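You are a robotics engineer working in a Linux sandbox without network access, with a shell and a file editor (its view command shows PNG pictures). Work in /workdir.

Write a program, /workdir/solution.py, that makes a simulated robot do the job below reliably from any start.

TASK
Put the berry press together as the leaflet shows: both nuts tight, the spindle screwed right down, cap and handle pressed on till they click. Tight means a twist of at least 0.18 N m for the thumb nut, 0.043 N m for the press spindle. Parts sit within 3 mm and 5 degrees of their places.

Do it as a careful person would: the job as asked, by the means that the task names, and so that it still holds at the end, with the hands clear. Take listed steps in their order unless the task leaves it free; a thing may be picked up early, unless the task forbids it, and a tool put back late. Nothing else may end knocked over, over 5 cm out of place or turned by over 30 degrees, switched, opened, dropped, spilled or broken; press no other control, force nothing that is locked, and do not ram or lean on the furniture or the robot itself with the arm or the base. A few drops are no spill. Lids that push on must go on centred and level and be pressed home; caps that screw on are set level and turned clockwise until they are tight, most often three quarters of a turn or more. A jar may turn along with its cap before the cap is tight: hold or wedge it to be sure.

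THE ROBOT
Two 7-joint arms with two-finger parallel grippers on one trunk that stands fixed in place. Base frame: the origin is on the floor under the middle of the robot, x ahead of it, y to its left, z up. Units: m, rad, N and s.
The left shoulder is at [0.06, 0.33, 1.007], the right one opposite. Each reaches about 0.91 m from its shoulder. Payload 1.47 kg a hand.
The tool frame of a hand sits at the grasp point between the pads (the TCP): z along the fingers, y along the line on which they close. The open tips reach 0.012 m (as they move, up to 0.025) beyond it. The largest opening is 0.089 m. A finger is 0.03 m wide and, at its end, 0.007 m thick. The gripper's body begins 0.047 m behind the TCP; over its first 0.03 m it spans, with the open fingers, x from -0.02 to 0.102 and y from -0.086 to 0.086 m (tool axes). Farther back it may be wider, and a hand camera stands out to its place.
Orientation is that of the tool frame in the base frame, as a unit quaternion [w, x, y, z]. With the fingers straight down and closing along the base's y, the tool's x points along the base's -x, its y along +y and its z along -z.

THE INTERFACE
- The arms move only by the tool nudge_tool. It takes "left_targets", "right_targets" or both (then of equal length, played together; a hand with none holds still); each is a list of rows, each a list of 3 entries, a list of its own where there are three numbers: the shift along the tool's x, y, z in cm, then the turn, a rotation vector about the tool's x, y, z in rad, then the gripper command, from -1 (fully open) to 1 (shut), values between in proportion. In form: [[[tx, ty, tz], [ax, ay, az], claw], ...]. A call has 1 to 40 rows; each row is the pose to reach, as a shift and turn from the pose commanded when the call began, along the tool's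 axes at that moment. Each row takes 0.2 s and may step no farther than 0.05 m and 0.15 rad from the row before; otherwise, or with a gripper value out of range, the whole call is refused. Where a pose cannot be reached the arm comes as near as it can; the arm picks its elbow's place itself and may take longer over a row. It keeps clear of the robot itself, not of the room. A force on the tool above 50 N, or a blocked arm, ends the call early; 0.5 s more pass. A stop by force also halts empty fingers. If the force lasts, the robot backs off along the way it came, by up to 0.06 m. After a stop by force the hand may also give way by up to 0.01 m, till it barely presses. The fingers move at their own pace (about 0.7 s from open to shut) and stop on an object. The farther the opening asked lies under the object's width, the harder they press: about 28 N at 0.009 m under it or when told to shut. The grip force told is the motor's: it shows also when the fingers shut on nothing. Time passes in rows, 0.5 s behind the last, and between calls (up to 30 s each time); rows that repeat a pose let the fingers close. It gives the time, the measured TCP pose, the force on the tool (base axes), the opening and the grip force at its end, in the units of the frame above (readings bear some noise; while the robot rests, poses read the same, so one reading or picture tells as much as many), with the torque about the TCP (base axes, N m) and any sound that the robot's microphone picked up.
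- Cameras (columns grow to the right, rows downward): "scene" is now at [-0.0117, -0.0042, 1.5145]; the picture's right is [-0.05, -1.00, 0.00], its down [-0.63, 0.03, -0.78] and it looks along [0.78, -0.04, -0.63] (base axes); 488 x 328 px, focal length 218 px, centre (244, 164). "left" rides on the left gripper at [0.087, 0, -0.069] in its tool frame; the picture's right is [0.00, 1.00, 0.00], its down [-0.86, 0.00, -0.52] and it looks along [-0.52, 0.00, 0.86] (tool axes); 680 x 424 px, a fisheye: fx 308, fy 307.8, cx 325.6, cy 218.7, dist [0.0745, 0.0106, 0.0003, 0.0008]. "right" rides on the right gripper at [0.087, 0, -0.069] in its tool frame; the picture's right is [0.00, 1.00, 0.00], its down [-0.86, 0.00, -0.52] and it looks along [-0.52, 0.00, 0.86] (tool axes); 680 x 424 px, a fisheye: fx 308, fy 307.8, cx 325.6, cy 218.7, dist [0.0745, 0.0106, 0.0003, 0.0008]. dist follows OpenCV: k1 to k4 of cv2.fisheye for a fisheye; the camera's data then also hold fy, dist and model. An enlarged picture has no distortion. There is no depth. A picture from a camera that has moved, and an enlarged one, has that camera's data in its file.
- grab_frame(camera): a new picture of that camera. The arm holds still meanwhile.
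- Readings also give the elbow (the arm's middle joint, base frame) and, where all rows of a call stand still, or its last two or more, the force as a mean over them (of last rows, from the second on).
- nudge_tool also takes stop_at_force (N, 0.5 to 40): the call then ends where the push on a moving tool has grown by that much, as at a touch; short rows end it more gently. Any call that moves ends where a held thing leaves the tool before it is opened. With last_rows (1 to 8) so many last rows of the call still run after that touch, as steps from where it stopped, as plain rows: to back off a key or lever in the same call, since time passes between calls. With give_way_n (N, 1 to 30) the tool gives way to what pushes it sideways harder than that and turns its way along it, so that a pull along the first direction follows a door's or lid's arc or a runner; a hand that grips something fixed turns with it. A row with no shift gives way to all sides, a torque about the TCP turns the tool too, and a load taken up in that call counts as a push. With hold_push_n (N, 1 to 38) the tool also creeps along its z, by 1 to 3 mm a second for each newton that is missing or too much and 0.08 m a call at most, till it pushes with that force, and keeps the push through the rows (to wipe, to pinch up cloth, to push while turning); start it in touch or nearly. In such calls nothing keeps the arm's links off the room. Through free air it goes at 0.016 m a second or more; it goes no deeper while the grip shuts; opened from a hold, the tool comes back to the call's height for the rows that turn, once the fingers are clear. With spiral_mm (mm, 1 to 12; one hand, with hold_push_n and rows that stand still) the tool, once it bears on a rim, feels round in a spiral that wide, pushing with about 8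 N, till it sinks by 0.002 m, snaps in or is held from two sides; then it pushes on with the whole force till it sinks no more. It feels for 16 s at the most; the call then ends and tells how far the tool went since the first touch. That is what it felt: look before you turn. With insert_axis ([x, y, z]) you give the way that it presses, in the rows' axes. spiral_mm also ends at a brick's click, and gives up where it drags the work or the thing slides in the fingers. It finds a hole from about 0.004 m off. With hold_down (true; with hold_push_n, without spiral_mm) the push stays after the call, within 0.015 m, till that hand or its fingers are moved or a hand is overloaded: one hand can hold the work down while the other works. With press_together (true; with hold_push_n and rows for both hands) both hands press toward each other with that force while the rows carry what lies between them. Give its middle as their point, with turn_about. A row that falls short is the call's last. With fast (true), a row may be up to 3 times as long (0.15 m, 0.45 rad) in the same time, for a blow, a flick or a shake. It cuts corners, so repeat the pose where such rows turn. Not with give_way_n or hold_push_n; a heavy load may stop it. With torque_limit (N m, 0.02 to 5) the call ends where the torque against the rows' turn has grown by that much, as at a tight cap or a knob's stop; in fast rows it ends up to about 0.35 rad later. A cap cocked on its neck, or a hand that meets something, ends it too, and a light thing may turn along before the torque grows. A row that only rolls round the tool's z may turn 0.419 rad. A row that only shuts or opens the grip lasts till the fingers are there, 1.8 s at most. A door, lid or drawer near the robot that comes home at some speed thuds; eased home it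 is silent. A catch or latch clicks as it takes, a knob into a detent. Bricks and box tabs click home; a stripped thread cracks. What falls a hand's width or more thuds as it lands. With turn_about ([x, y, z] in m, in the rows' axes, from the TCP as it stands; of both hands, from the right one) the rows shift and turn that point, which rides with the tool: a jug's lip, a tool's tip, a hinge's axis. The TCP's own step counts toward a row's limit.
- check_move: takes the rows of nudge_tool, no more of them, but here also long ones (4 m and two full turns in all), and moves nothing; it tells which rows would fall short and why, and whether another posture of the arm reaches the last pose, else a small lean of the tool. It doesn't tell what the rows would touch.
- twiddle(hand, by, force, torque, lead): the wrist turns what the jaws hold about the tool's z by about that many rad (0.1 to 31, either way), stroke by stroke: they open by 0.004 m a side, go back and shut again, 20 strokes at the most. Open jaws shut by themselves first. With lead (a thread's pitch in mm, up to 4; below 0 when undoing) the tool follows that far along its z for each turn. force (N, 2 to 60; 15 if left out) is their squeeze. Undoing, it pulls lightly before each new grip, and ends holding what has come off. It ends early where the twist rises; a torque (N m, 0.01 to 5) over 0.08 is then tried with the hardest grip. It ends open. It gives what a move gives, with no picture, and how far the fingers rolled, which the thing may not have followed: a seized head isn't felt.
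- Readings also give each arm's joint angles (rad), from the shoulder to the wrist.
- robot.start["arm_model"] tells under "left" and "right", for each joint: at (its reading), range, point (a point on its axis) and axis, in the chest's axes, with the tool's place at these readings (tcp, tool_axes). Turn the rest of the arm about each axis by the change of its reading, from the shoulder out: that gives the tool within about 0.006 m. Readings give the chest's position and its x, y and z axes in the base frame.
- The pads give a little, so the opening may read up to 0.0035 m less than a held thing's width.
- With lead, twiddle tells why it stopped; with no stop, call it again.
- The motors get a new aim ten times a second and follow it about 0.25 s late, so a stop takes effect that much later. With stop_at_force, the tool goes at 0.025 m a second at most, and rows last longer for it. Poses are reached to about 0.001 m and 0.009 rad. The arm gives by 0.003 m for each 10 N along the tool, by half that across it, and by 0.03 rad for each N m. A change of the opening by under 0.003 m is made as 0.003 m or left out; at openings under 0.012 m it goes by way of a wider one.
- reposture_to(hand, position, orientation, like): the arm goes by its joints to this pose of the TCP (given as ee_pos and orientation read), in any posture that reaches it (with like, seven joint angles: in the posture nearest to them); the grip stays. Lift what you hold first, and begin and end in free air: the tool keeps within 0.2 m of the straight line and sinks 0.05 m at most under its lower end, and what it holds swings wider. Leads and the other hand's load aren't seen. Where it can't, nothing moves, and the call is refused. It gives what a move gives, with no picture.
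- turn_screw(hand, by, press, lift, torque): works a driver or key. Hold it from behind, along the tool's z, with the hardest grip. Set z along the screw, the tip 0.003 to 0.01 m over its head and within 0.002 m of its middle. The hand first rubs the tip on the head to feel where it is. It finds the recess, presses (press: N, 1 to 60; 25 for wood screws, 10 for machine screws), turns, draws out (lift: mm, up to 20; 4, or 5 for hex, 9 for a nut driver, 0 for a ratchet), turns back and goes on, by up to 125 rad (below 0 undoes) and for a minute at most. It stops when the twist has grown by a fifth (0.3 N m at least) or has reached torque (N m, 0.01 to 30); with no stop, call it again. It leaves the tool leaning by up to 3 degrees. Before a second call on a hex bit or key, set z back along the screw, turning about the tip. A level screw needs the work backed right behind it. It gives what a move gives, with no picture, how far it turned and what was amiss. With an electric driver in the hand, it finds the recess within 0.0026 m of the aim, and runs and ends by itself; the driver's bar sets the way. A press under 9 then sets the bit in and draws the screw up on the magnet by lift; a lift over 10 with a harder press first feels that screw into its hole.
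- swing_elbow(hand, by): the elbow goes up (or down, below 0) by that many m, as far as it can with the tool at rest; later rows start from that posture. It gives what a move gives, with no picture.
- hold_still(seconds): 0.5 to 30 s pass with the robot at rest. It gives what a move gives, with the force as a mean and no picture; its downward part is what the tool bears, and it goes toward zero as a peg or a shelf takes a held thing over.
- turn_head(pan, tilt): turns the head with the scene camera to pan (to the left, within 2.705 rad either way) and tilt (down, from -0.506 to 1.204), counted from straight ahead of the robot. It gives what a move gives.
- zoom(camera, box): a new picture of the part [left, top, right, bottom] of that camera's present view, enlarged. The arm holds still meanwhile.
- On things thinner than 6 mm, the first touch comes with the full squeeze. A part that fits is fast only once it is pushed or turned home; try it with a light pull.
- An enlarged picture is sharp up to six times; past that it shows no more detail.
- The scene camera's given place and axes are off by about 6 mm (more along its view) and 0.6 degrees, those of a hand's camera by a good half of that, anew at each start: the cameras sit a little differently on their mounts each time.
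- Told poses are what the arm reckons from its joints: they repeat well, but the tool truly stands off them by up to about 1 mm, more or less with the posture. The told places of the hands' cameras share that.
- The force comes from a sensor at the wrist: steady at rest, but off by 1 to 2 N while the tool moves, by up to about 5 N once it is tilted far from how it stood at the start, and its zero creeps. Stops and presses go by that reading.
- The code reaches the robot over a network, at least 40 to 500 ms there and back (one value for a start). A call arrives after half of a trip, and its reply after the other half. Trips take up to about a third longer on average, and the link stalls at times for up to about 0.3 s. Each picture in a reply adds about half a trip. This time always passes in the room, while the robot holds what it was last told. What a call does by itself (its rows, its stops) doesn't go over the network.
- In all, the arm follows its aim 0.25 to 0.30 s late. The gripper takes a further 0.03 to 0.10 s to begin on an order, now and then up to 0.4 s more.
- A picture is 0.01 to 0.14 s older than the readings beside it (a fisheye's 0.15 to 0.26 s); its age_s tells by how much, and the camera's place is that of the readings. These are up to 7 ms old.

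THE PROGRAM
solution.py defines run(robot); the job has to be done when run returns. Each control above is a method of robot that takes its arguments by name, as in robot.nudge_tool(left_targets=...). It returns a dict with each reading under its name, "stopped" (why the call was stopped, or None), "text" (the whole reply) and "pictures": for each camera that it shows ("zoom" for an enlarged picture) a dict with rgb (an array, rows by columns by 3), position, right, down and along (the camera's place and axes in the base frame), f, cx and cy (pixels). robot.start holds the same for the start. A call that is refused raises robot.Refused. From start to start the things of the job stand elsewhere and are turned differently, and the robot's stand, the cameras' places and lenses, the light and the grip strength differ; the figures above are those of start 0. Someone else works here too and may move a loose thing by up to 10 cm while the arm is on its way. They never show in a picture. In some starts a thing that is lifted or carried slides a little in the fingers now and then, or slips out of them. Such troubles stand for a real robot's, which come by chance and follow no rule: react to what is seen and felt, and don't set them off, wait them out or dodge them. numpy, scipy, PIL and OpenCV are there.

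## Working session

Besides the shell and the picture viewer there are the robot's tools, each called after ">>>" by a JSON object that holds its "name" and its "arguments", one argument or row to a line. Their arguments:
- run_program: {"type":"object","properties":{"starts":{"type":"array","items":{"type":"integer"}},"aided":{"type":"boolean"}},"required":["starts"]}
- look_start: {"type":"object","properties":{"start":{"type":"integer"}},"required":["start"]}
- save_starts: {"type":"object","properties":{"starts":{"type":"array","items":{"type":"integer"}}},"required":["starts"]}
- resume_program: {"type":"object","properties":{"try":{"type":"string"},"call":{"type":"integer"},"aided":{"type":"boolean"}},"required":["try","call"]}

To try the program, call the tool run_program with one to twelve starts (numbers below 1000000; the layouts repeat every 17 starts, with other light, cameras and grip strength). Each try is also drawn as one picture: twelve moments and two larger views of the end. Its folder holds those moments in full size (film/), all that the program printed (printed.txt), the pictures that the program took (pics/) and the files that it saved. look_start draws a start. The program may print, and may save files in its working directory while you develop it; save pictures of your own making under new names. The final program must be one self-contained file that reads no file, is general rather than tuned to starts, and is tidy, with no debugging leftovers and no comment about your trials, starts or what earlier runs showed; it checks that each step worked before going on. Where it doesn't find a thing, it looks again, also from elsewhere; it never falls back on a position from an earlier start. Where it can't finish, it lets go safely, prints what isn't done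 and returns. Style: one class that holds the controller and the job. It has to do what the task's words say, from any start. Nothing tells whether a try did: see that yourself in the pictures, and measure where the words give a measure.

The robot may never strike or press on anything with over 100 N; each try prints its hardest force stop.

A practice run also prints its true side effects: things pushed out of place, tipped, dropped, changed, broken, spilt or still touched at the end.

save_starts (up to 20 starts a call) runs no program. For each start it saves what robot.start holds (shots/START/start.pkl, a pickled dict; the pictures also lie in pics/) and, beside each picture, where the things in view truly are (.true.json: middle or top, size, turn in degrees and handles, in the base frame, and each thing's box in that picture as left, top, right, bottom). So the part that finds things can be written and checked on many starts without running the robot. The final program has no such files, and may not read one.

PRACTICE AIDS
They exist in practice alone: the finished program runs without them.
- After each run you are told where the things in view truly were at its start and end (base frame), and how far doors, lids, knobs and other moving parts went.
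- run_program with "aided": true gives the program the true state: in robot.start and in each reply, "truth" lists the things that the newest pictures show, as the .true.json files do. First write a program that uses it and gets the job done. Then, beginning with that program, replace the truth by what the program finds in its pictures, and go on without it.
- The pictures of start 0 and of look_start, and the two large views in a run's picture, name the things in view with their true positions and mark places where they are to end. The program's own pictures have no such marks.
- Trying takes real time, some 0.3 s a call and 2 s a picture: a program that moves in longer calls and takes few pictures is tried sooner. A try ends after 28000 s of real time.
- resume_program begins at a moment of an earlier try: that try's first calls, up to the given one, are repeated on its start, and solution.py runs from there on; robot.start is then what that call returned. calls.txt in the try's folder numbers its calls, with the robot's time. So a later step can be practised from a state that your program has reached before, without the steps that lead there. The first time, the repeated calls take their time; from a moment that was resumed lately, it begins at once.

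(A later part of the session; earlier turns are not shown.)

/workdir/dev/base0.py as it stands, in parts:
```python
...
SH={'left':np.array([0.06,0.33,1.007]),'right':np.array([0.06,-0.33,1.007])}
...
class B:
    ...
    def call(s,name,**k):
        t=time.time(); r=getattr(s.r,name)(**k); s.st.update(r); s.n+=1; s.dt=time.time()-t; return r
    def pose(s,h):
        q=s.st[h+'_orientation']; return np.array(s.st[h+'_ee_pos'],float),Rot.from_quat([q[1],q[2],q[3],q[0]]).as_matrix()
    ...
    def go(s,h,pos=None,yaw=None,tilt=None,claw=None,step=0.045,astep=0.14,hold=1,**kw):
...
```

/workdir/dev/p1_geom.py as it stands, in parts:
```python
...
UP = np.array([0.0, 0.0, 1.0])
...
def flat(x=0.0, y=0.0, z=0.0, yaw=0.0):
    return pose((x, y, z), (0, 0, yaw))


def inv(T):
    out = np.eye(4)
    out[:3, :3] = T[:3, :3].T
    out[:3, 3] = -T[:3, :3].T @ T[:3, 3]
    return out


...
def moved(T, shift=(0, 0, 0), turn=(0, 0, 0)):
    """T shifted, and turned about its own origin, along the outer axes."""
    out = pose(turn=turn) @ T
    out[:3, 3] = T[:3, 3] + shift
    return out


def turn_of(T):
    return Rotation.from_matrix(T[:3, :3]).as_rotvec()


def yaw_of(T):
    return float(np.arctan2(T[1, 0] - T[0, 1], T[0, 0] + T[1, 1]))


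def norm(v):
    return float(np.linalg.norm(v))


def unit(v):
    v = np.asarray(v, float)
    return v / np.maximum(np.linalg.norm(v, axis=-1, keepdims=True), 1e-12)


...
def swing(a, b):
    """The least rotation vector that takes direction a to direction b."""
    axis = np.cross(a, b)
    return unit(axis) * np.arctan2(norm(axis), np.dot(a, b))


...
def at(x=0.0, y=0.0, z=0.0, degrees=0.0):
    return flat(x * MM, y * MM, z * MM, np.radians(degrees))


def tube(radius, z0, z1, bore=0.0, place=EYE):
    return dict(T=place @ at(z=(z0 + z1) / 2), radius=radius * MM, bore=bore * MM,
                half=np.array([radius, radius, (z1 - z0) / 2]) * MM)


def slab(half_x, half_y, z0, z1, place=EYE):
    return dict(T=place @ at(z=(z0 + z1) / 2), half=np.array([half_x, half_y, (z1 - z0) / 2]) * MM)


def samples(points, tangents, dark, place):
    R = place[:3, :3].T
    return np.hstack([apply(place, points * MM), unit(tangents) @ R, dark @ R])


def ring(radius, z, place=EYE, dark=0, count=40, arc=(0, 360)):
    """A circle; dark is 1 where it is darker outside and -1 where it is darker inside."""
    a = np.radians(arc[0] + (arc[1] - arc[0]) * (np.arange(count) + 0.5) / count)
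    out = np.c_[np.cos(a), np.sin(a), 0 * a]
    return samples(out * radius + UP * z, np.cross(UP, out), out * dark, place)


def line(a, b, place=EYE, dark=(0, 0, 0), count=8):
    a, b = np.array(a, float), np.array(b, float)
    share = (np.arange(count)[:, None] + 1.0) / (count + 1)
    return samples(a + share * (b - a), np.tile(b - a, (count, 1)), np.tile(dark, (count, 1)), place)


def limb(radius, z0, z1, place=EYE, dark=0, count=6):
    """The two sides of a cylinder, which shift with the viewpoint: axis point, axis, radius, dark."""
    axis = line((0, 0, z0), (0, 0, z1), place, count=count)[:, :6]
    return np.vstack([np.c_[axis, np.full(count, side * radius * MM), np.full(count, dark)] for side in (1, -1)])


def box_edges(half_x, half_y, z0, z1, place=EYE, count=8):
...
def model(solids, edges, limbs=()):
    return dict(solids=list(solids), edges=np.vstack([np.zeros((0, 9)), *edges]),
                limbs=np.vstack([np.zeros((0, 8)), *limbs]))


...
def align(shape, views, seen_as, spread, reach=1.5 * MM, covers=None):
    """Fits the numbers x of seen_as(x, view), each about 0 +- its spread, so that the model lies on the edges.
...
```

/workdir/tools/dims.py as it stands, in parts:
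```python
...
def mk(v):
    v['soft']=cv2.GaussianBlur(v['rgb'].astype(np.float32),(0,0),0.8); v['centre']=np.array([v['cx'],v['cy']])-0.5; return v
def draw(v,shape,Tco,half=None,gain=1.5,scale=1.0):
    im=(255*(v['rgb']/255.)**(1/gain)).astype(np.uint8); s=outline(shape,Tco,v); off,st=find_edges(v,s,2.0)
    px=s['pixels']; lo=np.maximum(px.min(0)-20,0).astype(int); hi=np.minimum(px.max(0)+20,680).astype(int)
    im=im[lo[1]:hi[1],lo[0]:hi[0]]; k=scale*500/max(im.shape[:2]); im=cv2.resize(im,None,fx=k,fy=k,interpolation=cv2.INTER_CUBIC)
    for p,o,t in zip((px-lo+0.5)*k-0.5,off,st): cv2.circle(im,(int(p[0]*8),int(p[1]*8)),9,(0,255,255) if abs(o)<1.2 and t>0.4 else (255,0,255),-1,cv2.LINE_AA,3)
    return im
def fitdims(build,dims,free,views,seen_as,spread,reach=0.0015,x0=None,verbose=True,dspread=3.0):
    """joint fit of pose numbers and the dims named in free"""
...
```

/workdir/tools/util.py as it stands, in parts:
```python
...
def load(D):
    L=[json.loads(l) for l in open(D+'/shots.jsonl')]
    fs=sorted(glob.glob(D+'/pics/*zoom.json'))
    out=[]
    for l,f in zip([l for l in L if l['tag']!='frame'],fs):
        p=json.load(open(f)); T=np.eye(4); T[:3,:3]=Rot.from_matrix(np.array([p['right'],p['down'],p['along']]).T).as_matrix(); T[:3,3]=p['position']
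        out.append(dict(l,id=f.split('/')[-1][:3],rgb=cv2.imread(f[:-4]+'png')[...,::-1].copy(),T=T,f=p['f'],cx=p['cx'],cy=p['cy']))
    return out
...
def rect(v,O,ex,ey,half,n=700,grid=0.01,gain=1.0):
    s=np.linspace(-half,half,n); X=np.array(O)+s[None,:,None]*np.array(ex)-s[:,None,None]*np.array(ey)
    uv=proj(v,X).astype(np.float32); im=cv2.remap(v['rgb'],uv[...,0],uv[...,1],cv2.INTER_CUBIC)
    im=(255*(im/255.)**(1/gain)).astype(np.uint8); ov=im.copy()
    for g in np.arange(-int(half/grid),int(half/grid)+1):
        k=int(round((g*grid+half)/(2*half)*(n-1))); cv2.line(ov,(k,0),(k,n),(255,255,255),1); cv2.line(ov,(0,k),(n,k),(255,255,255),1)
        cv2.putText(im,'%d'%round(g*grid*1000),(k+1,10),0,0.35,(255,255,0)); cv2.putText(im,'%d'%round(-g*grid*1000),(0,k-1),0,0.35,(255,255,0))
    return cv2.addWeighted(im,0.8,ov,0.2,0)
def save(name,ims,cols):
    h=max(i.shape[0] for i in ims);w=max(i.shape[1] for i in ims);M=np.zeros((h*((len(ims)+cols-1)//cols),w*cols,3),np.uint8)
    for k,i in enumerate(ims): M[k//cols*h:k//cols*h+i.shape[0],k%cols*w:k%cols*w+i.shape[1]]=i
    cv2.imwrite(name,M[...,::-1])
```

```bash
cd /workdir; cat > dev/e5.py <<'E'
def run(robot):
    b=B(robot)
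    C=np.array([0.6043,-0.0262]); a=np.radians(-84); u=np.array([np.cos(a),np.sin(a)])
    b.go('left',[0.45,0.25,1.1],1.675,(0,0),claw=0.2)
    b.go('right',[*(C+u*0.1007),1.02],a,(0,0),claw=0.2)
    b.go('left',[*(C-u*0.1007),1.02],1.675,(0,0))
    b.go('right',[*(C+u*0.1007),0.925],step=0.02)
    b.go('left',[*(C-u*0.1007),0.925],step=0.02)
    def both(d,n,claw,**kw):
        k={}
        for h in SH:
            p,R=b.pose(h); k[h+'_targets']=[[list(R.T@np.array(d)*100*(i+1)/n),[0,0,0],claw] for i in range(n)]; b.claw[h]=claw
        r=b.call('nudge_tool',**k,**kw); r2=b.call('hold_still',seconds=0.5)
        print('BOTH',r['stopped'],[(b.st[h+'_ee_pos'],b.st[h+'_ft_force'],b.st[h+'_torque'],b.st[h+'_opening'],b.st[h+'_grip_force']) for h in SH])
    both([0,0,0],4,1)
    both([0,0,0.015],5,1)
    b.call('grab_frame',camera='scene')
    both([-0.09,0.0,0],10,1)
    both([0,0,-0.015],8,1)
    both([0,0,0],4,0.2)
    both([0,0,0.1],4,0.2)
E
cat dev/base0.py dev/e5.py > solution.py
```

```text
(no output)
```

>>> {"name": "run_program", "arguments": {
  "starts": [16]
}}

```text
start 16: the program ran to its end; ended at 46 s after 18 calls; force stops 0; side effects: none; picture: runs/008_start16/film.png
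truly, at the start (base frame, m): press pan middle [0.591, -0.028, 0.851], turned -84.0 degrees; spout sieve middle [0.751, -0.154, 0.76], turned -46.0 degrees; oak stave middle [0.628, 0.314, 0.793], turned -96.0 degrees; oak stave middle [0.622, 0.262, 0.793], turned -96.0 degrees; oak stave middle [0.617, 0.21, 0.793], turned -96.0 degrees; oak stave middle [0.611, 0.159, 0.793], turned -96.0 degrees; oak stave middle [0.688, 0.307, 0.793], turned -96.0 degrees; oak stave middle [0.682, 0.256, 0.793], turned -96.0 degrees; oak stave middle [0.677, 0.204, 0.793], turned -96.0 degrees; oak stave middle [0.671, 0.152, 0.793], turned -96.0 degrees; basket hoop middle [0.476, 0.228, 0.754], turned -148.0 degrees; press ram middle [0.456, 0.421, 0.791], turned 153.0 degrees; press yoke middle [0.693, -0.291, 0.753], turned -87.0 degrees; thrust cap middle [0.419, -0.232, 0.746], turned -144.0 degrees; thumb nut middle [0.589, -0.352, 0.748], turned 4.0 degrees; thumb nut middle [0.454, -0.392, 0.748], turned -31.0 degrees
truly, at the end (base frame, m): press pan middle [0.502, -0.028, 0.851], turned -84.0 degrees; spout sieve middle [0.751, -0.154, 0.76], turned -46.0 degrees; oak stave middle [0.628, 0.314, 0.793], turned -96.0 degrees; oak stave middle [0.622, 0.262, 0.793], turned -96.0 degrees; oak stave middle [0.617, 0.21, 0.793], turned -96.0 degrees; oak stave middle [0.611, 0.159, 0.793], turned -96.0 degrees; oak stave middle [0.688, 0.307, 0.793], turned -96.0 degrees; oak stave middle [0.682, 0.256, 0.793], turned -96.0 degrees; oak stave middle [0.677, 0.204, 0.793], turned -96.0 degrees; oak stave middle [0.671, 0.152, 0.793], turned -96.0 degrees; basket hoop middle [0.476, 0.228, 0.754], turned -148.0 degrees; press ram middle [0.456, 0.421, 0.791], turned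 153.0 degrees; press yoke middle [0.693, -0.291, 0.753], turned -87.0 degrees; thrust cap middle [0.419, -0.232, 0.746], turned -144.0 degrees; thumb nut middle [0.589, -0.352, 0.748], turned 4.0 degrees; thumb nut middle [0.454, -0.392, 0.748], turned -31.0 degrees
1 left go [0.45 0.25 1.1 ] 1.675 [0. 0.] err [-0.5 -0.3 -0.6] [-0.0045  0.004  -0.001 ] q [-0.087 -0.274  0.243  1.936  0.07   1.477  1.813] F [0.1, -0.1, -0.1] op 0.036 t 7.9 dt 5.1 []
2 right go [ 0.6148 -0.1263  1.02  ] -1.466 [0. 0.] err [-0.326  -0.2516 -0.3   ] [-0.0015  0.0013 -0.0015] q [ 0.998  0.571 -0.935  1.335  0.452  1.456  1.559] F [-0.2, 0.0, 0.0] op 0.0355 t 15.7 dt 4.9 []
3 left go [0.5938 0.0739 1.02  ] 1.675 [0. 0.] err [1.126  0.9516 0.    ] [ 0.0074 -0.0067  0.0005] q [ 0.152  0.436  0.4    1.344 -0.178  1.391  2.225] F [0.2, -0.1, 0.2] op 0.036 t 18.1 dt 1.6 []
4 right go [ 0.6148 -0.1263  0.925 ] -1.466 [ 0.0001 -0.0028] err [0.374  1.0484 0.2   ] [ 0.0013  0.0015 -0.    ] q [ 1.038  0.628 -0.913  1.546  0.515  1.225  1.506] F [0.0, 0.4, 0.2] op 0.0355 t 20.2 dt 1.3 []
5 left go [0.5938 0.0739 0.925 ] 1.676 [0.0067 0.0074] err [ 0.026  -0.0484 -0.1   ] [-0.0001  0.0028  0.    ] q [ 0.152  0.469  0.372  1.567 -0.192  1.138  2.243] F [-0.1, -0.1, 0.0] op 0.036 t 22.3 dt 1.3 []
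BOTH None [([0.5933, 0.0736, 0.9252], [-1.7, -0.2, 0.1], [0.01, 0.23, 0.03], 0.016, 27.8), ([0.615, -0.1255, 0.9255], [-2.3, -0.7, 1.2], [-0.02, 0.15, 0.0], 0.016, 27.8)]
BOTH None [([0.5936, 0.0731, 0.939], [0.9, -1.4, -15.0], [0.0, 0.01, 0.09], 0.016, 28.1), ([0.615, -0.1262, 0.9392], [-0.9, 1.2, -14.3], [0.07, -0.04, 0.07], 0.016, 27.7)]
BOTH None [([0.5042, 0.0733, 0.9399], [-0.5, 0.4, -15.1], [0.05, -0.11, 0.0], 0.016, 28.2), ([0.5256, -0.126, 0.9399], [0.6, 0.1, -14.4], [-0.04, 0.08, -0.06], 0.016, 27.8)]
BOTH None [([0.5039, 0.0735, 0.9257], [0.8, 1.7, -13.3], [0.02, 0.03, 0.03], 0.016, 27.9), ([0.5253, -0.126, 0.926], [0.0, -0.8, -13.0], [0.02, -0.03, 0.06], 0.016, 28.7)]
BOTH None [([0.5038, 0.0727, 0.9256], [0.0, 0.0, 0.2], [0.01, -0.01, -0.01], 0.0355, 0.0), ([0.5253, -0.1252, 0.9253], [0.1, -0.1, 0.2], [0.02, 0.01, 0.0], 0.0355, 0.1)]
BOTH None [([0.5033, 0.0728, 1.0255], [0.0, -0.2, 0.0], [0.03, 0.0, 0.0], 0.0355, 0.0), ([0.5252, -0.1261, 1.0252], [-0.1, 0.3, 0.1], [-0.06, -0.03, 0.0], 0.0355, 0.1)]
```

```bash
cd /workdir; cat > /tmp/a.py <<'E'
import sys; sys.path.insert(0,'tools')
from dims import *
V=[v for v in load('runs/006_start16') if v['tag']=='body']
ims=[]
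for i,ax in ((0,1),(1,0),(3,1)):
    v=V[i]; q=v['quat']; R=Rot.from_quat(q[1:]+q[:1]).as_matrix()
    ims.append(rect(v,np.array(v['pos'])-R[:,2]*0.14,R[:,ax],-R[:,2],0.18,n=520,grid=0.02,gain=1.3))
save('v/a.png',ims,3)
E
python3 /tmp/a.py
```

```text
(no output)
```

View /workdir/v/a.png

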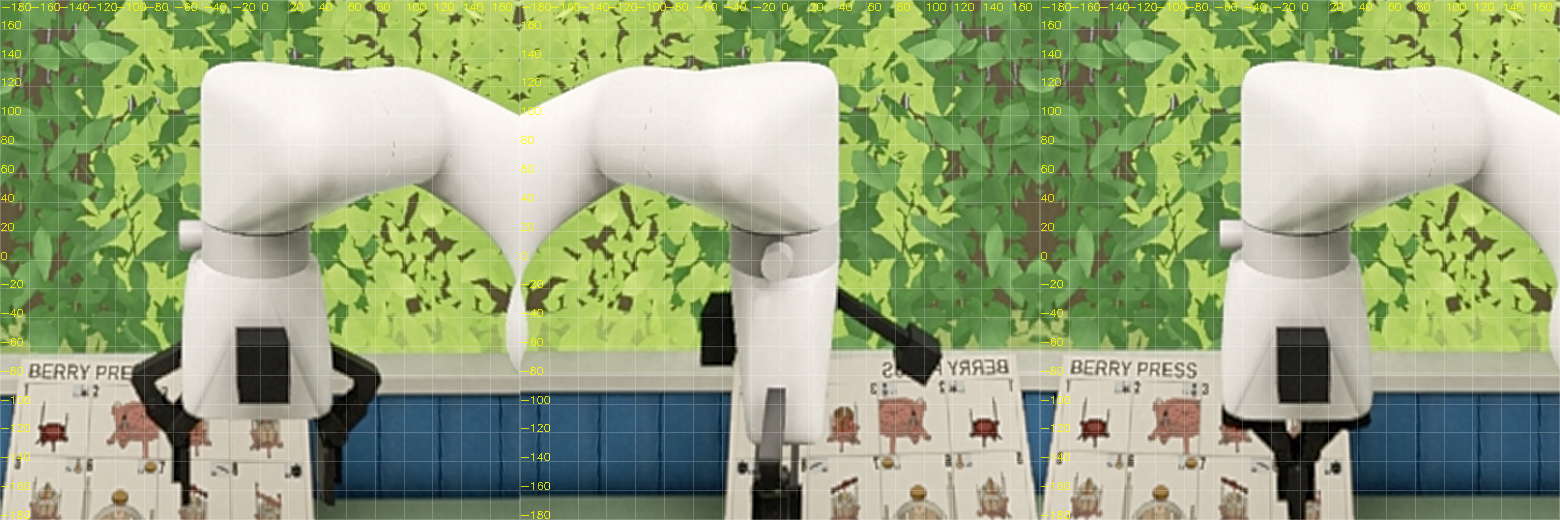

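```bash
cd /workdir; cat > tools/cal2.py <<'E'
import sys; sys.path.insert(0,'tools')
from dims import *
import pickle
a=np.array([-0.5172,0,0.8559]); a/=np.linalg.norm(a); M0=np.eye(4); M0[:3,:3]=np.array([[0,1,0],[-a[2],0,a[0]],a]).T; M0[:3,3]=[0.0866,0,-0.0692]
def pan():
    z=72.5;E=[];Lm=[]
    for k in range(8):
        A=at(degrees=45*k)
        for s in(1,-1): E.append(line((5,s,z),(39,s,z),A,dark=(0,-s,0)))
        A=at(degrees=22.5+45*k)
        E+=[line((64.3,-24,z-.3),(64.3,24,z-.3),A,dark=(1,0,0)),line((49.1,-16,z),(49.1,16,z),A,dark=(1,0,0))]
    E+=[ring(88.9,68.5,arc=(-78,258),count=90),ring(84.8,68.5,arc=(-78,258),dark=-1,count=90)]
    S=[tube(88.9,50,68.5,84.8),tube(84,48,54),tube(64,54,70)]
    A=at(0,-100)
    E+=[ring(15.9,58.4,A,arc=(150,390)),ring(12.8,58.4,A,dark=-1)]
    for s in (1,-1):
        A=at(s*100.7)
        S+=[tube(8,70,189.4,0,A),tube(4,189,221.4,0,A),slab(13,12,48,68,A)]
        E+=[ring(8,189.4,A,dark=1,count=24),ring(3,221.4,A,count=16)]
        Lm+=[limb(3.9,192,220,A,count=10),limb(8,80,185,A,count=10)]
    return model(S,E,Lm)
V=[mk(v) for v in load('runs/005_start2')]
for v in V: v['tool']=v['T']@inv(M0); v['tool'][:3,3]=v['pos']
import os
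if not os.path.exists('/tmp/mounts2.pkl'):
    mounts={}
    for h in('left','right'):
        Q=[v for v in V if v['hand']==h and v['tag']=='pan']; M=M0; T=flat(.6515,.0393,.74,np.radians(-86.2))
        for reach in(0.006,0.003,0.0015):
            f=lambda x,v:inv(v['tool']@moved(M,x[:3],x[3:6]))@moved(T,(x[6],x[7],0),(0,0,x[8]))
            x,sup=align(pan(),Q,f,[.004]*3+[.007]*3+[.01,.01,.03],reach=reach); M=moved(M,x[:3],x[3:6]); T=moved(T,(x[6],x[7],0),(0,0,x[8]))
            print(h,(M[:3,3]-M0[:3,3])*1000,np.degrees(turn_of(M@inv(M0))),T[:3,3],sup)
        mounts[h]=M
    pickle.dump(mounts,open('/tmp/mounts2.pkl','wb'))
mounts=pickle.load(open('/tmp/mounts2.pkl','rb'))
for v in V: v['T']=v['tool']@mounts[v['hand']]
D={v['id']:v for v in V}
def side(v,X,half,n=500,grid=0.005,gain=1.8):
    d=np.array(X)-v['T'][:3,3]; e=unit(np.cross(d,UP)); return rect(v,X,e,UP,half,n=n,grid=grid,gain=gain)
E
cat > /tmp/a.py <<'E'
import sys; sys.path.insert(0,'tools')
from cal2 import *
ims=[side(D['079'],[.392,.125,.76],.03),side(D['037'],[.599,-.341,.75],.025),side(D['019'],[.495,-.23,.75],.025),side(D['090'],[.457,.261,.75],.075,grid=.01),side(D['099'],[.432,.403,.79],.065,grid=.01),
 rect(D['003'],[.44,-.094,.75],[1,0,0],[0,1,0],.05,n=500,grid=.01,gain=1.5),rect(D['021'],[.47,-.35,.752],[1,0,0],[0,1,0],.08,n=500,grid=.01,gain=1.5),rect(D['040'],[.60,-.173,.775],[1,0,0],[0,1,0],.05,n=500,grid=.01,gain=1.5),rect(D['032'],[.599,-.341,.757],[1,0,0],[0,1,0],.02,n=500,grid=.005,gain=2.2)]
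save('v/a.png',ims,3)
E
python3 /tmp/a.py
```

```text
left [ 2.7935  2.2738 -3.056 ] [ 0.0646  0.162  -0.0833] [0.6505 0.0382 0.74  ] 0.8522600842490076
left [ 4.4502  3.354  -2.5735] [ 0.2364 -0.151   0.0165] [0.6505 0.0381 0.74  ] 0.897227733222984
left [ 4.5376  3.5717 -2.5485] [ 0.2481 -0.169   0.1144] [0.6504 0.038  0.74  ] 0.9005755270008501
right [-0.196  -0.0299  4.847 ] [ 0.0447 -0.1557 -0.0589] [0.6506 0.0387 0.74  ] 0.8803060729217975
right [-0.2205 -0.1248  4.8439] [ 0.0485 -0.1524 -0.1372] [0.6506 0.0388 0.74  ] 0.8795214068394068
right [-0.2283 -0.236   4.8404] [ 0.049  -0.1512 -0.2131] [0.6505 0.0389 0.74  ] 0.8801670444007283
```

View /workdir/v/a.png

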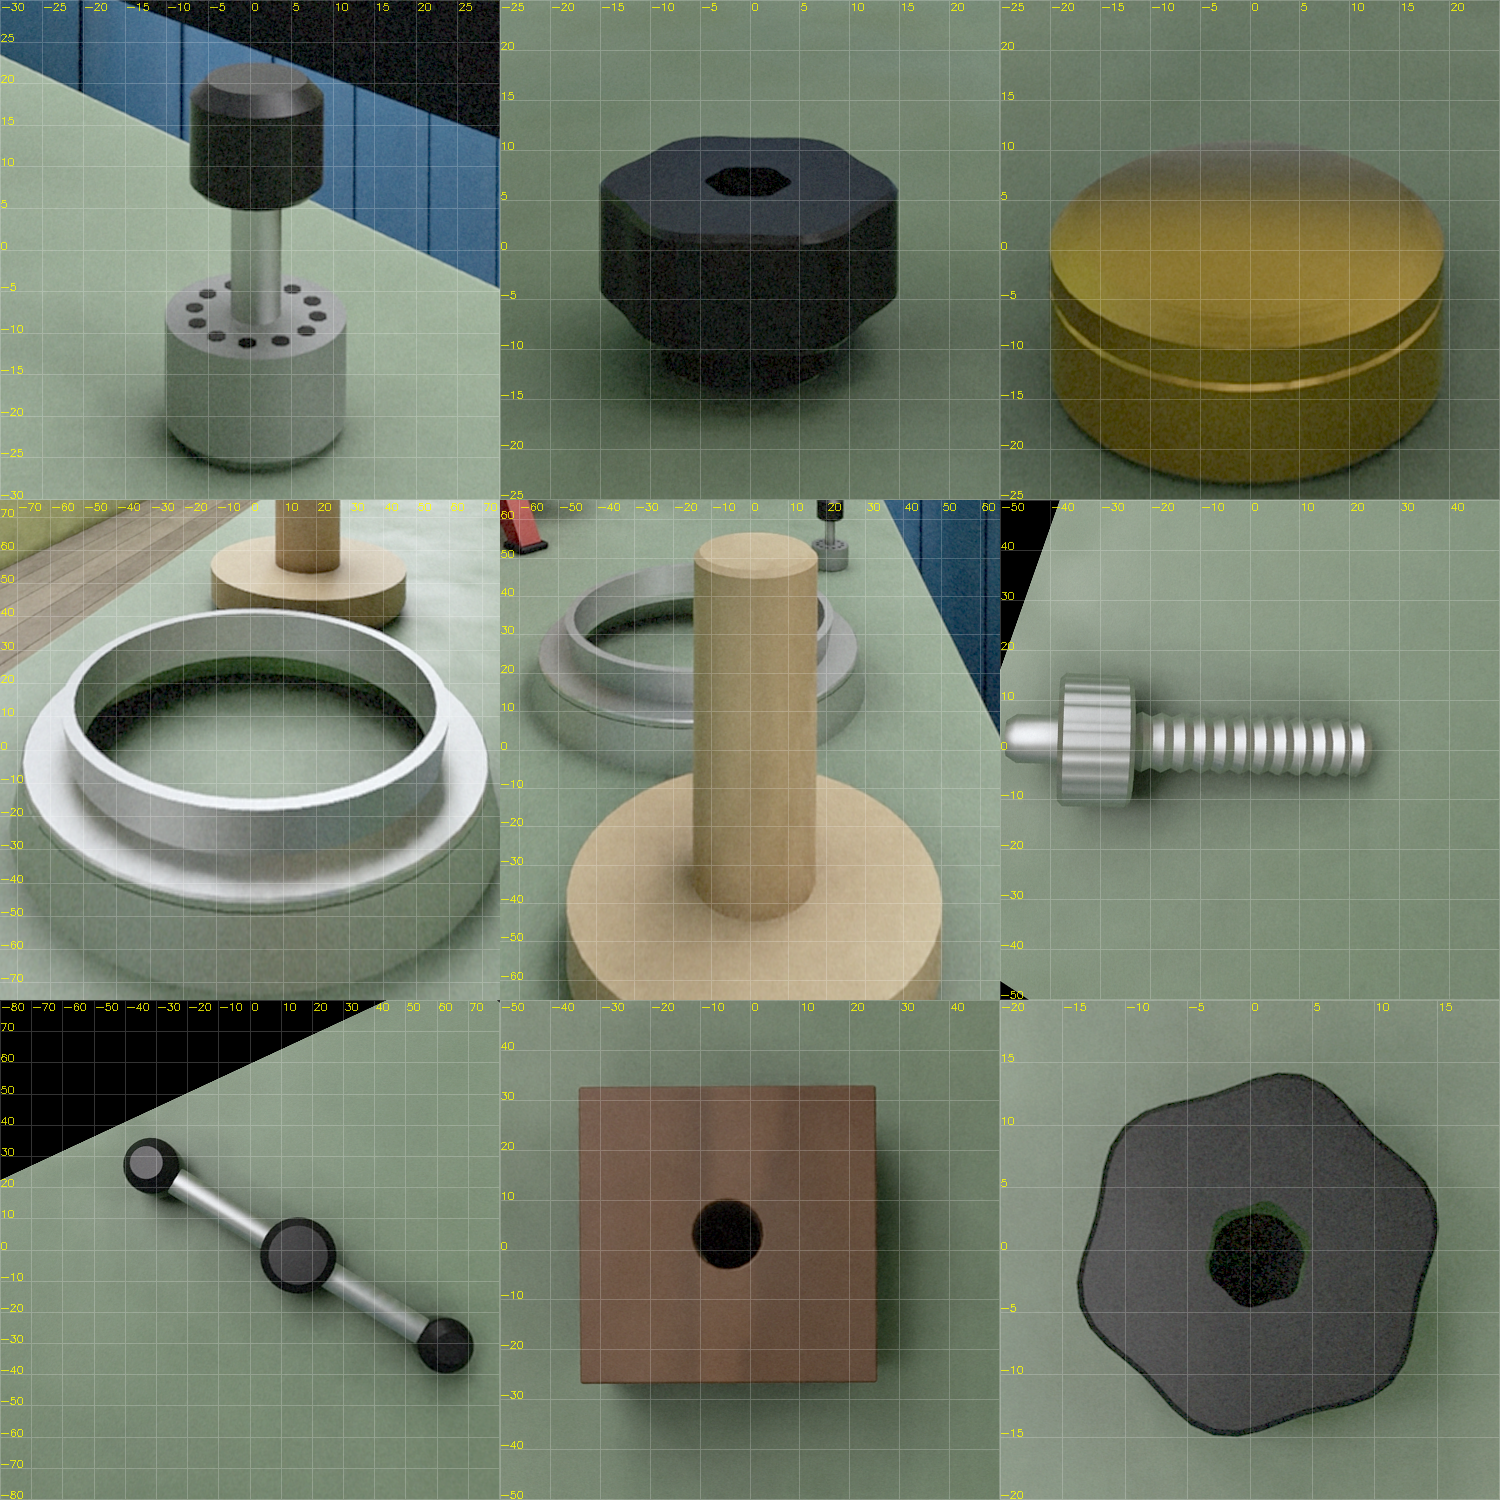

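```bash
cd /workdir; cat > /tmp/a.py <<'E'
import sys; sys.path.insert(0,'tools')
from cal2 import *
ALONG=pose(turn=(0,np.pi/2,0))
def sieve(d): return model([tube(d['r'],0,d['h']),tube(3,12,27),tube(d['k'],d['k0'],d['k1']),tube(d['t'],d['k1'],d['top'])],[ring(d['r'],d['h']),ring(d['r'],0),ring(d['k'],d['k0']),ring(d['k'],d['k1']),ring(d['t'],d['top'])],[limb(d['r'],0,12),limb(d['k'],28,38),limb(d['s'],14,26)])
def lobed(d,z):
    a=np.radians(np.arange(0,360,5)+2.5); r=d['r']+d['a']*np.cos(6*a); p=np.c_[r*np.cos(a),r*np.sin(a),z+0*a]; t=np.roll(p,-1,0)-np.roll(p,1,0)
    return samples(p,t,-p*[1,1,0],EYE)
def nut(d): return model([tube(13.2,d['z0'],d['z1']),tube(9,0,6)],[lobed(d,d['z1']),lobed(d,d['z0']),ring(d['c'],0,dark=-1),ring(d['b'],d['z1']+.4,dark=-1)])
def cap(d): return model([tube(d['r'],0,d['h'])],[ring(d['r'],d['h'],count=60),ring(d['r'],d['z0'],count=60)],[limb(d['r'],0,10)])
def hoop(d): return model([tube(d['r'],0,d['h'],55),tube(d['o'],d['h'],d['top'],d['i'])],[ring(d['r'],d['h'],count=90),ring(d['r2'],0,count=90),ring(d['o'],d['top'],count=90),ring(d['i'],d['top'],count=90)])
def ram(d): return model([tube(d['r'],0,d['h']),tube(d['s'],d['h'],d['top'])],[ring(d['r'],d['h'],count=90),ring(d['r'],0,count=90),ring(d['t'],d['top'])],[limb(d['s'],20,98,count=16)])
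def block(d): return model([slab(d['x'],d['y'],0,d['h'])],box_edges(d['x'],d['y'],0,d['h'])+[ring(d['b'],d['h'],dark=-1)])
def handle(d):
    S=[tube(d['r'],0,d['h'])];E=[ring(d['r'],d['h1'],dark=-1),ring(d['r'],d['h0'],dark=-1),ring(d['t'],d['h'])];L=[]
    for s in(1,-1):
        A=at(s*d['x']); S+=[tube(d['b'],d['b0'],d['b1'],0,A)]; E+=[ring(d['b'],d['b1'],A,dark=-1),ring(d['b'],d['b0'],A,dark=-1),ring(d['bt'],d['bz'],A)]
        L+=[limb(d['w'],s*14,s*45,at(z=d['wz'])@ALONG,count=10)]
    return model(S,E,L)
def spindle(d):
    return model([tube(d['w'],0,d['z0']),tube(d['r'],d['z0'],d['z1']),tube(d['p'],d['z1'],d['top'])],[ring(d['r']-.5,d['z0']),ring(d['r']-.5,d['z1']),ring(d['w']-1.3,0),ring(d['p']-1.2,d['top'])],[limb(d['w'],2,44,count=20),limb(d['r'],48,61),limb(d['p'],63,71)])
def yoke(d):
    S=[slab(100,d['w'],0,d['h']),tube(d['c'],0,d['ch'])];E=[ring(d['c'],d['ch']),ring(d['c'],0),ring(d['cb'],d['ch'],dark=-1)]
    for s in(1,-1):
        A=at(s*d['x']); S+=[tube(d['e'],0,d['eh'],0,A)]; E+=[ring(d['e'],d['eh'],A),ring(d['e'],0,A),ring(d['eb'],d['eh'],A,dark=-1)]
        for t in(1,-1): E+=[line((s*20,t*d['w'],z),(s*88,t*d['w'],z)) for z in(0,d['h'])]
    return model(S,E)
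def rack(d):
    S=[slab(d['X'],d['Y'],0,d['H'])];E=box_edges(d['X'],d['Y'],0,d['H'])
    for i in(-1.5,-.5,.5,1.5):
        for j in(-.5,.5):
            A=at(i*d['px'],j*d['py']); S+=[slab(d['x'],d['y'],6,d['top'],A)]; E+=box_edges(d['x'],d['y'],6,d['top'],A,count=5)
    return model(S,E)
def do(tag,build,d,T,ids=None,reach=0.002,fixed=(),six=False):
    Q=[v for v in V if v['tag']==tag and (ids is None or v['id'] in ids)]
    f=lambda x,v:inv(v['T'])@moved(T,(x[0],x[1],x[3] if six else 0),(x[4] if six else 0,x[5] if six else 0,x[2]))
    sp=[.005,.005,.1]+([.003,.05,.05] if six else [])
    x,sup=align(build(d),Q,f,sp,reach=reach*2); T=Q[0]['T']@f(x,Q[0])
    print(tag); x,d=fitdims(build,d,[k for k in d if k not in fixed],Q,f,sp,reach=reach); T=Q[0]['T']@f(x,Q[0]); print('  ',T[:3,3],np.degrees(yaw_of(T)),T[:3,2])
    return [draw(v,build(d),inv(v['T'])@T,scale=.75) for v in Q[:2]]
r=np.radians; I=[]
I+=do('sieve',sieve,dict(r=11,h=12,k=8,k0=27,k1=39,t=6,top=41,s=3),flat(.392,.125,.74),reach=.001)
I+=do('nut',nut,dict(r=14,a=1,z0=6,z1=16.6,c=9,b=4),flat(.599,-.341,.74,r(-164)),reach=.001)
I+=do('cap',cap,dict(r=19.5,h=11,z0=0),flat(.495,-.23,.74),reach=.001)
I+=do('hoop',hoop,dict(r=69.5,r2=70,h=17,o=54,i=51,top=29),flat(.457,.261,.74))
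I+=do('ram',ram,dict(r=47.5,h=14,s=16,t=15.5,top=102),flat(.432,.403,.74))
I+=do('block',block,dict(x=30,y=30,h=35,b=7),flat(.5955,-.17,.74))
I+=do('handle',handle,dict(r=12,h=18,h1=15,h0=0,t=9,x=55,b=9,b0=5,b1=13,bt=5,bz=18,w=4,wz=9),flat(.484,-.352,.74,r(-31.5)),reach=.0015)
I+=do('spindle',spindle,dict(w=5.5,z0=47,z1=62,r=13,p=5,top=73),moved(pose(turn=swing(UP,unit([-1,.02,.15]))),(.4635,-.0935,.746)),six=True,reach=.001)
I+=do('yoke',yoke,dict(w=10,h=20,c=20,ch=26,cb=7,x=100.7,e=13,eh=20,eb=5),flat(.726,-.221,.74,r(-96)))
I+=do('rack',rack,dict(X=108,Y=45,H=24,px=52,py=60,x=17,y=5,top=101),flat(.683,.332,.74,r(-101)),reach=.003)
save('v/a.png',I[:8]+I[12:],4)
E
python3 /tmp/a.py
```

```text
sieve
[('076', 0.46, 0.91), ('079', 0.6, 0.76), ('082', 0.82, 0.62), ('084', 0.29, 0.96)]
{'r': (10.94, 0.03), 'h': (12.69, 0.04), 'k': (8.03, 0.03), 'k0': (28.39, 0.05), 'k1': (38.91, 0.04), 't': (6.08, 0.04), 'top': (40.93, 0.03), 's': (3.01, 0.05)}
   [0.3921 0.1262 0.74  ] 0.00013029692776470462 [-0.  0.  1.]
nut
[('032', 0.5, 0.43), ('034', 0.41, 0.74), ('037', 0.2, 1.03)]
{'r': (14.25, 0.02), 'a': (0.71, 0.02), 'z0': (6.03, 0.05), 'z1': (16.16, 0.03), 'c': (8.83, 0.12), 'b': (4.11, 0.04)}
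   [ 0.5996 -0.3413  0.74  ] -163.82030725007374 [0. 0. 1.]
cap
[('013', 0.67, 0.81), ('016', 0.43, 1.03), ('019', 0.64, 0.46)]
{'r': (19.57, 0.03), 'h': (11.75, 0.04), 'z0': (0.15, 0.06)}
   [ 0.4954 -0.2298  0.74  ] -0.5904011832419772 [-0. -0.  1.]
hoop
[('088', 0.82, 0.83), ('090', 0.58, 0.88), ('093', 0.81, 0.41)]
{'r': (66.67, 0.06), 'r2': (69.91, 0.1), 'h': (16.8, 0.12), 'o': (52.95, 0.06), 'i': (52.95, 0.06), 'top': (29.24, 0.06)}
   [0.4572 0.2621 0.74  ] 0.004115295544691615 [-0. -0.  1.]
ram
[('096', 0.61, 0.85), ('099', 0.59, 0.78), ('101', 0.72, 0.59)]
{'r': (47.75, 0.05), 'h': (17.83, 0.09), 's': (16.33, 0.08), 't': (15.1, 0.08), 'top': (102.14, 0.08)}
   [0.4317 0.4026 0.74  ] -0.0016228083851115233 [0. 0. 1.]
block
[('040', 0.89, 0.67), ('042', 0.9, 0.49)]
{'x': (29.99, 0.07), 'y': (29.79, 0.07), 'h': (33.94, 0.11), 'b': (7.12, 0.06)}
   [ 0.5952 -0.1694  0.74  ] 0.23712037103314215 [-0. -0.  1.]
handle
[('021', 0.73, 0.31), ('024', 0.04, 0.82), ('026', 0.04, 0.88), ('029', 0.08, 0.82)]
{'r': (12.03, 0.1), 'h': (17.54, 0.35), 'h1': (14.59, 0.81), 'h0': (0.16, 0.73), 't': (9.11, 0.08), 'x': (54.84, 0.08), 'b': (8.91, 0.05), 'b0': (5.82, 0.46), 'b1': (13.47, 0.21), 'bt': (5.02, 0.05), 'bz': (18.28, 0.17), 'w': (4.41, 0.1), 'wz': (9.87, 0.33)}
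   [ 0.4857 -0.3519  0.74  ] -31.413829684655862 [-0.  0.  1.]
spindle
[('003', 0.49, 0.65), ('006', 0.32, 1.13), ('008', 0.47, 0.84), ('011', 0.7, 0.63)]
{'w': (5.46, 0.05), 'z0': (48.08, 0.09), 'z1': (62.1, 0.09), 'r': (12.51, 0.06), 'p': (4.62, 0.07), 'top': (72.14, 0.1)}
   [ 0.4639 -0.0936  0.7448] -0.6211892657639446 [-0.9887  0.0309  0.1467]
yoke
[('046', 0.87, 0.46), ('049', 0.81, 0.56), ('051', 0.88, 0.44)]
{'w': (11.76, 0.1), 'h': (18.59, 0.38), 'c': (19.93, 0.11), 'ch': (24.35, 0.27), 'cb': (6.38, 0.12), 'x': (100.36, 0.1), 'e': (13.81, 0.08), 'eh': (19.49, 0.18), 'eb': (4.54, 0.07)}
   [ 0.7256 -0.2203  0.74  ] -96.00502731474931 [-0. -0.  1.]
rack
[('105', 0.9, 0.48), ('107', 0.75, 0.74), ('109', 0.89, 0.48), ('112', 0.85, 0.66)]
{'X': (107.61, 0.15), 'Y': (50.16, 0.17), 'H': (26.81, 0.43), 'px': (52.13, 0.05), 'py': (60.25, 0.11), 'x': (16.87, 0.06), 'y': (4.88, 0.05), 'top': (100.91, 0.11)}
   [0.6836 0.3321 0.74  ] -100.91965291672248 [-0.  0.  1.]
```

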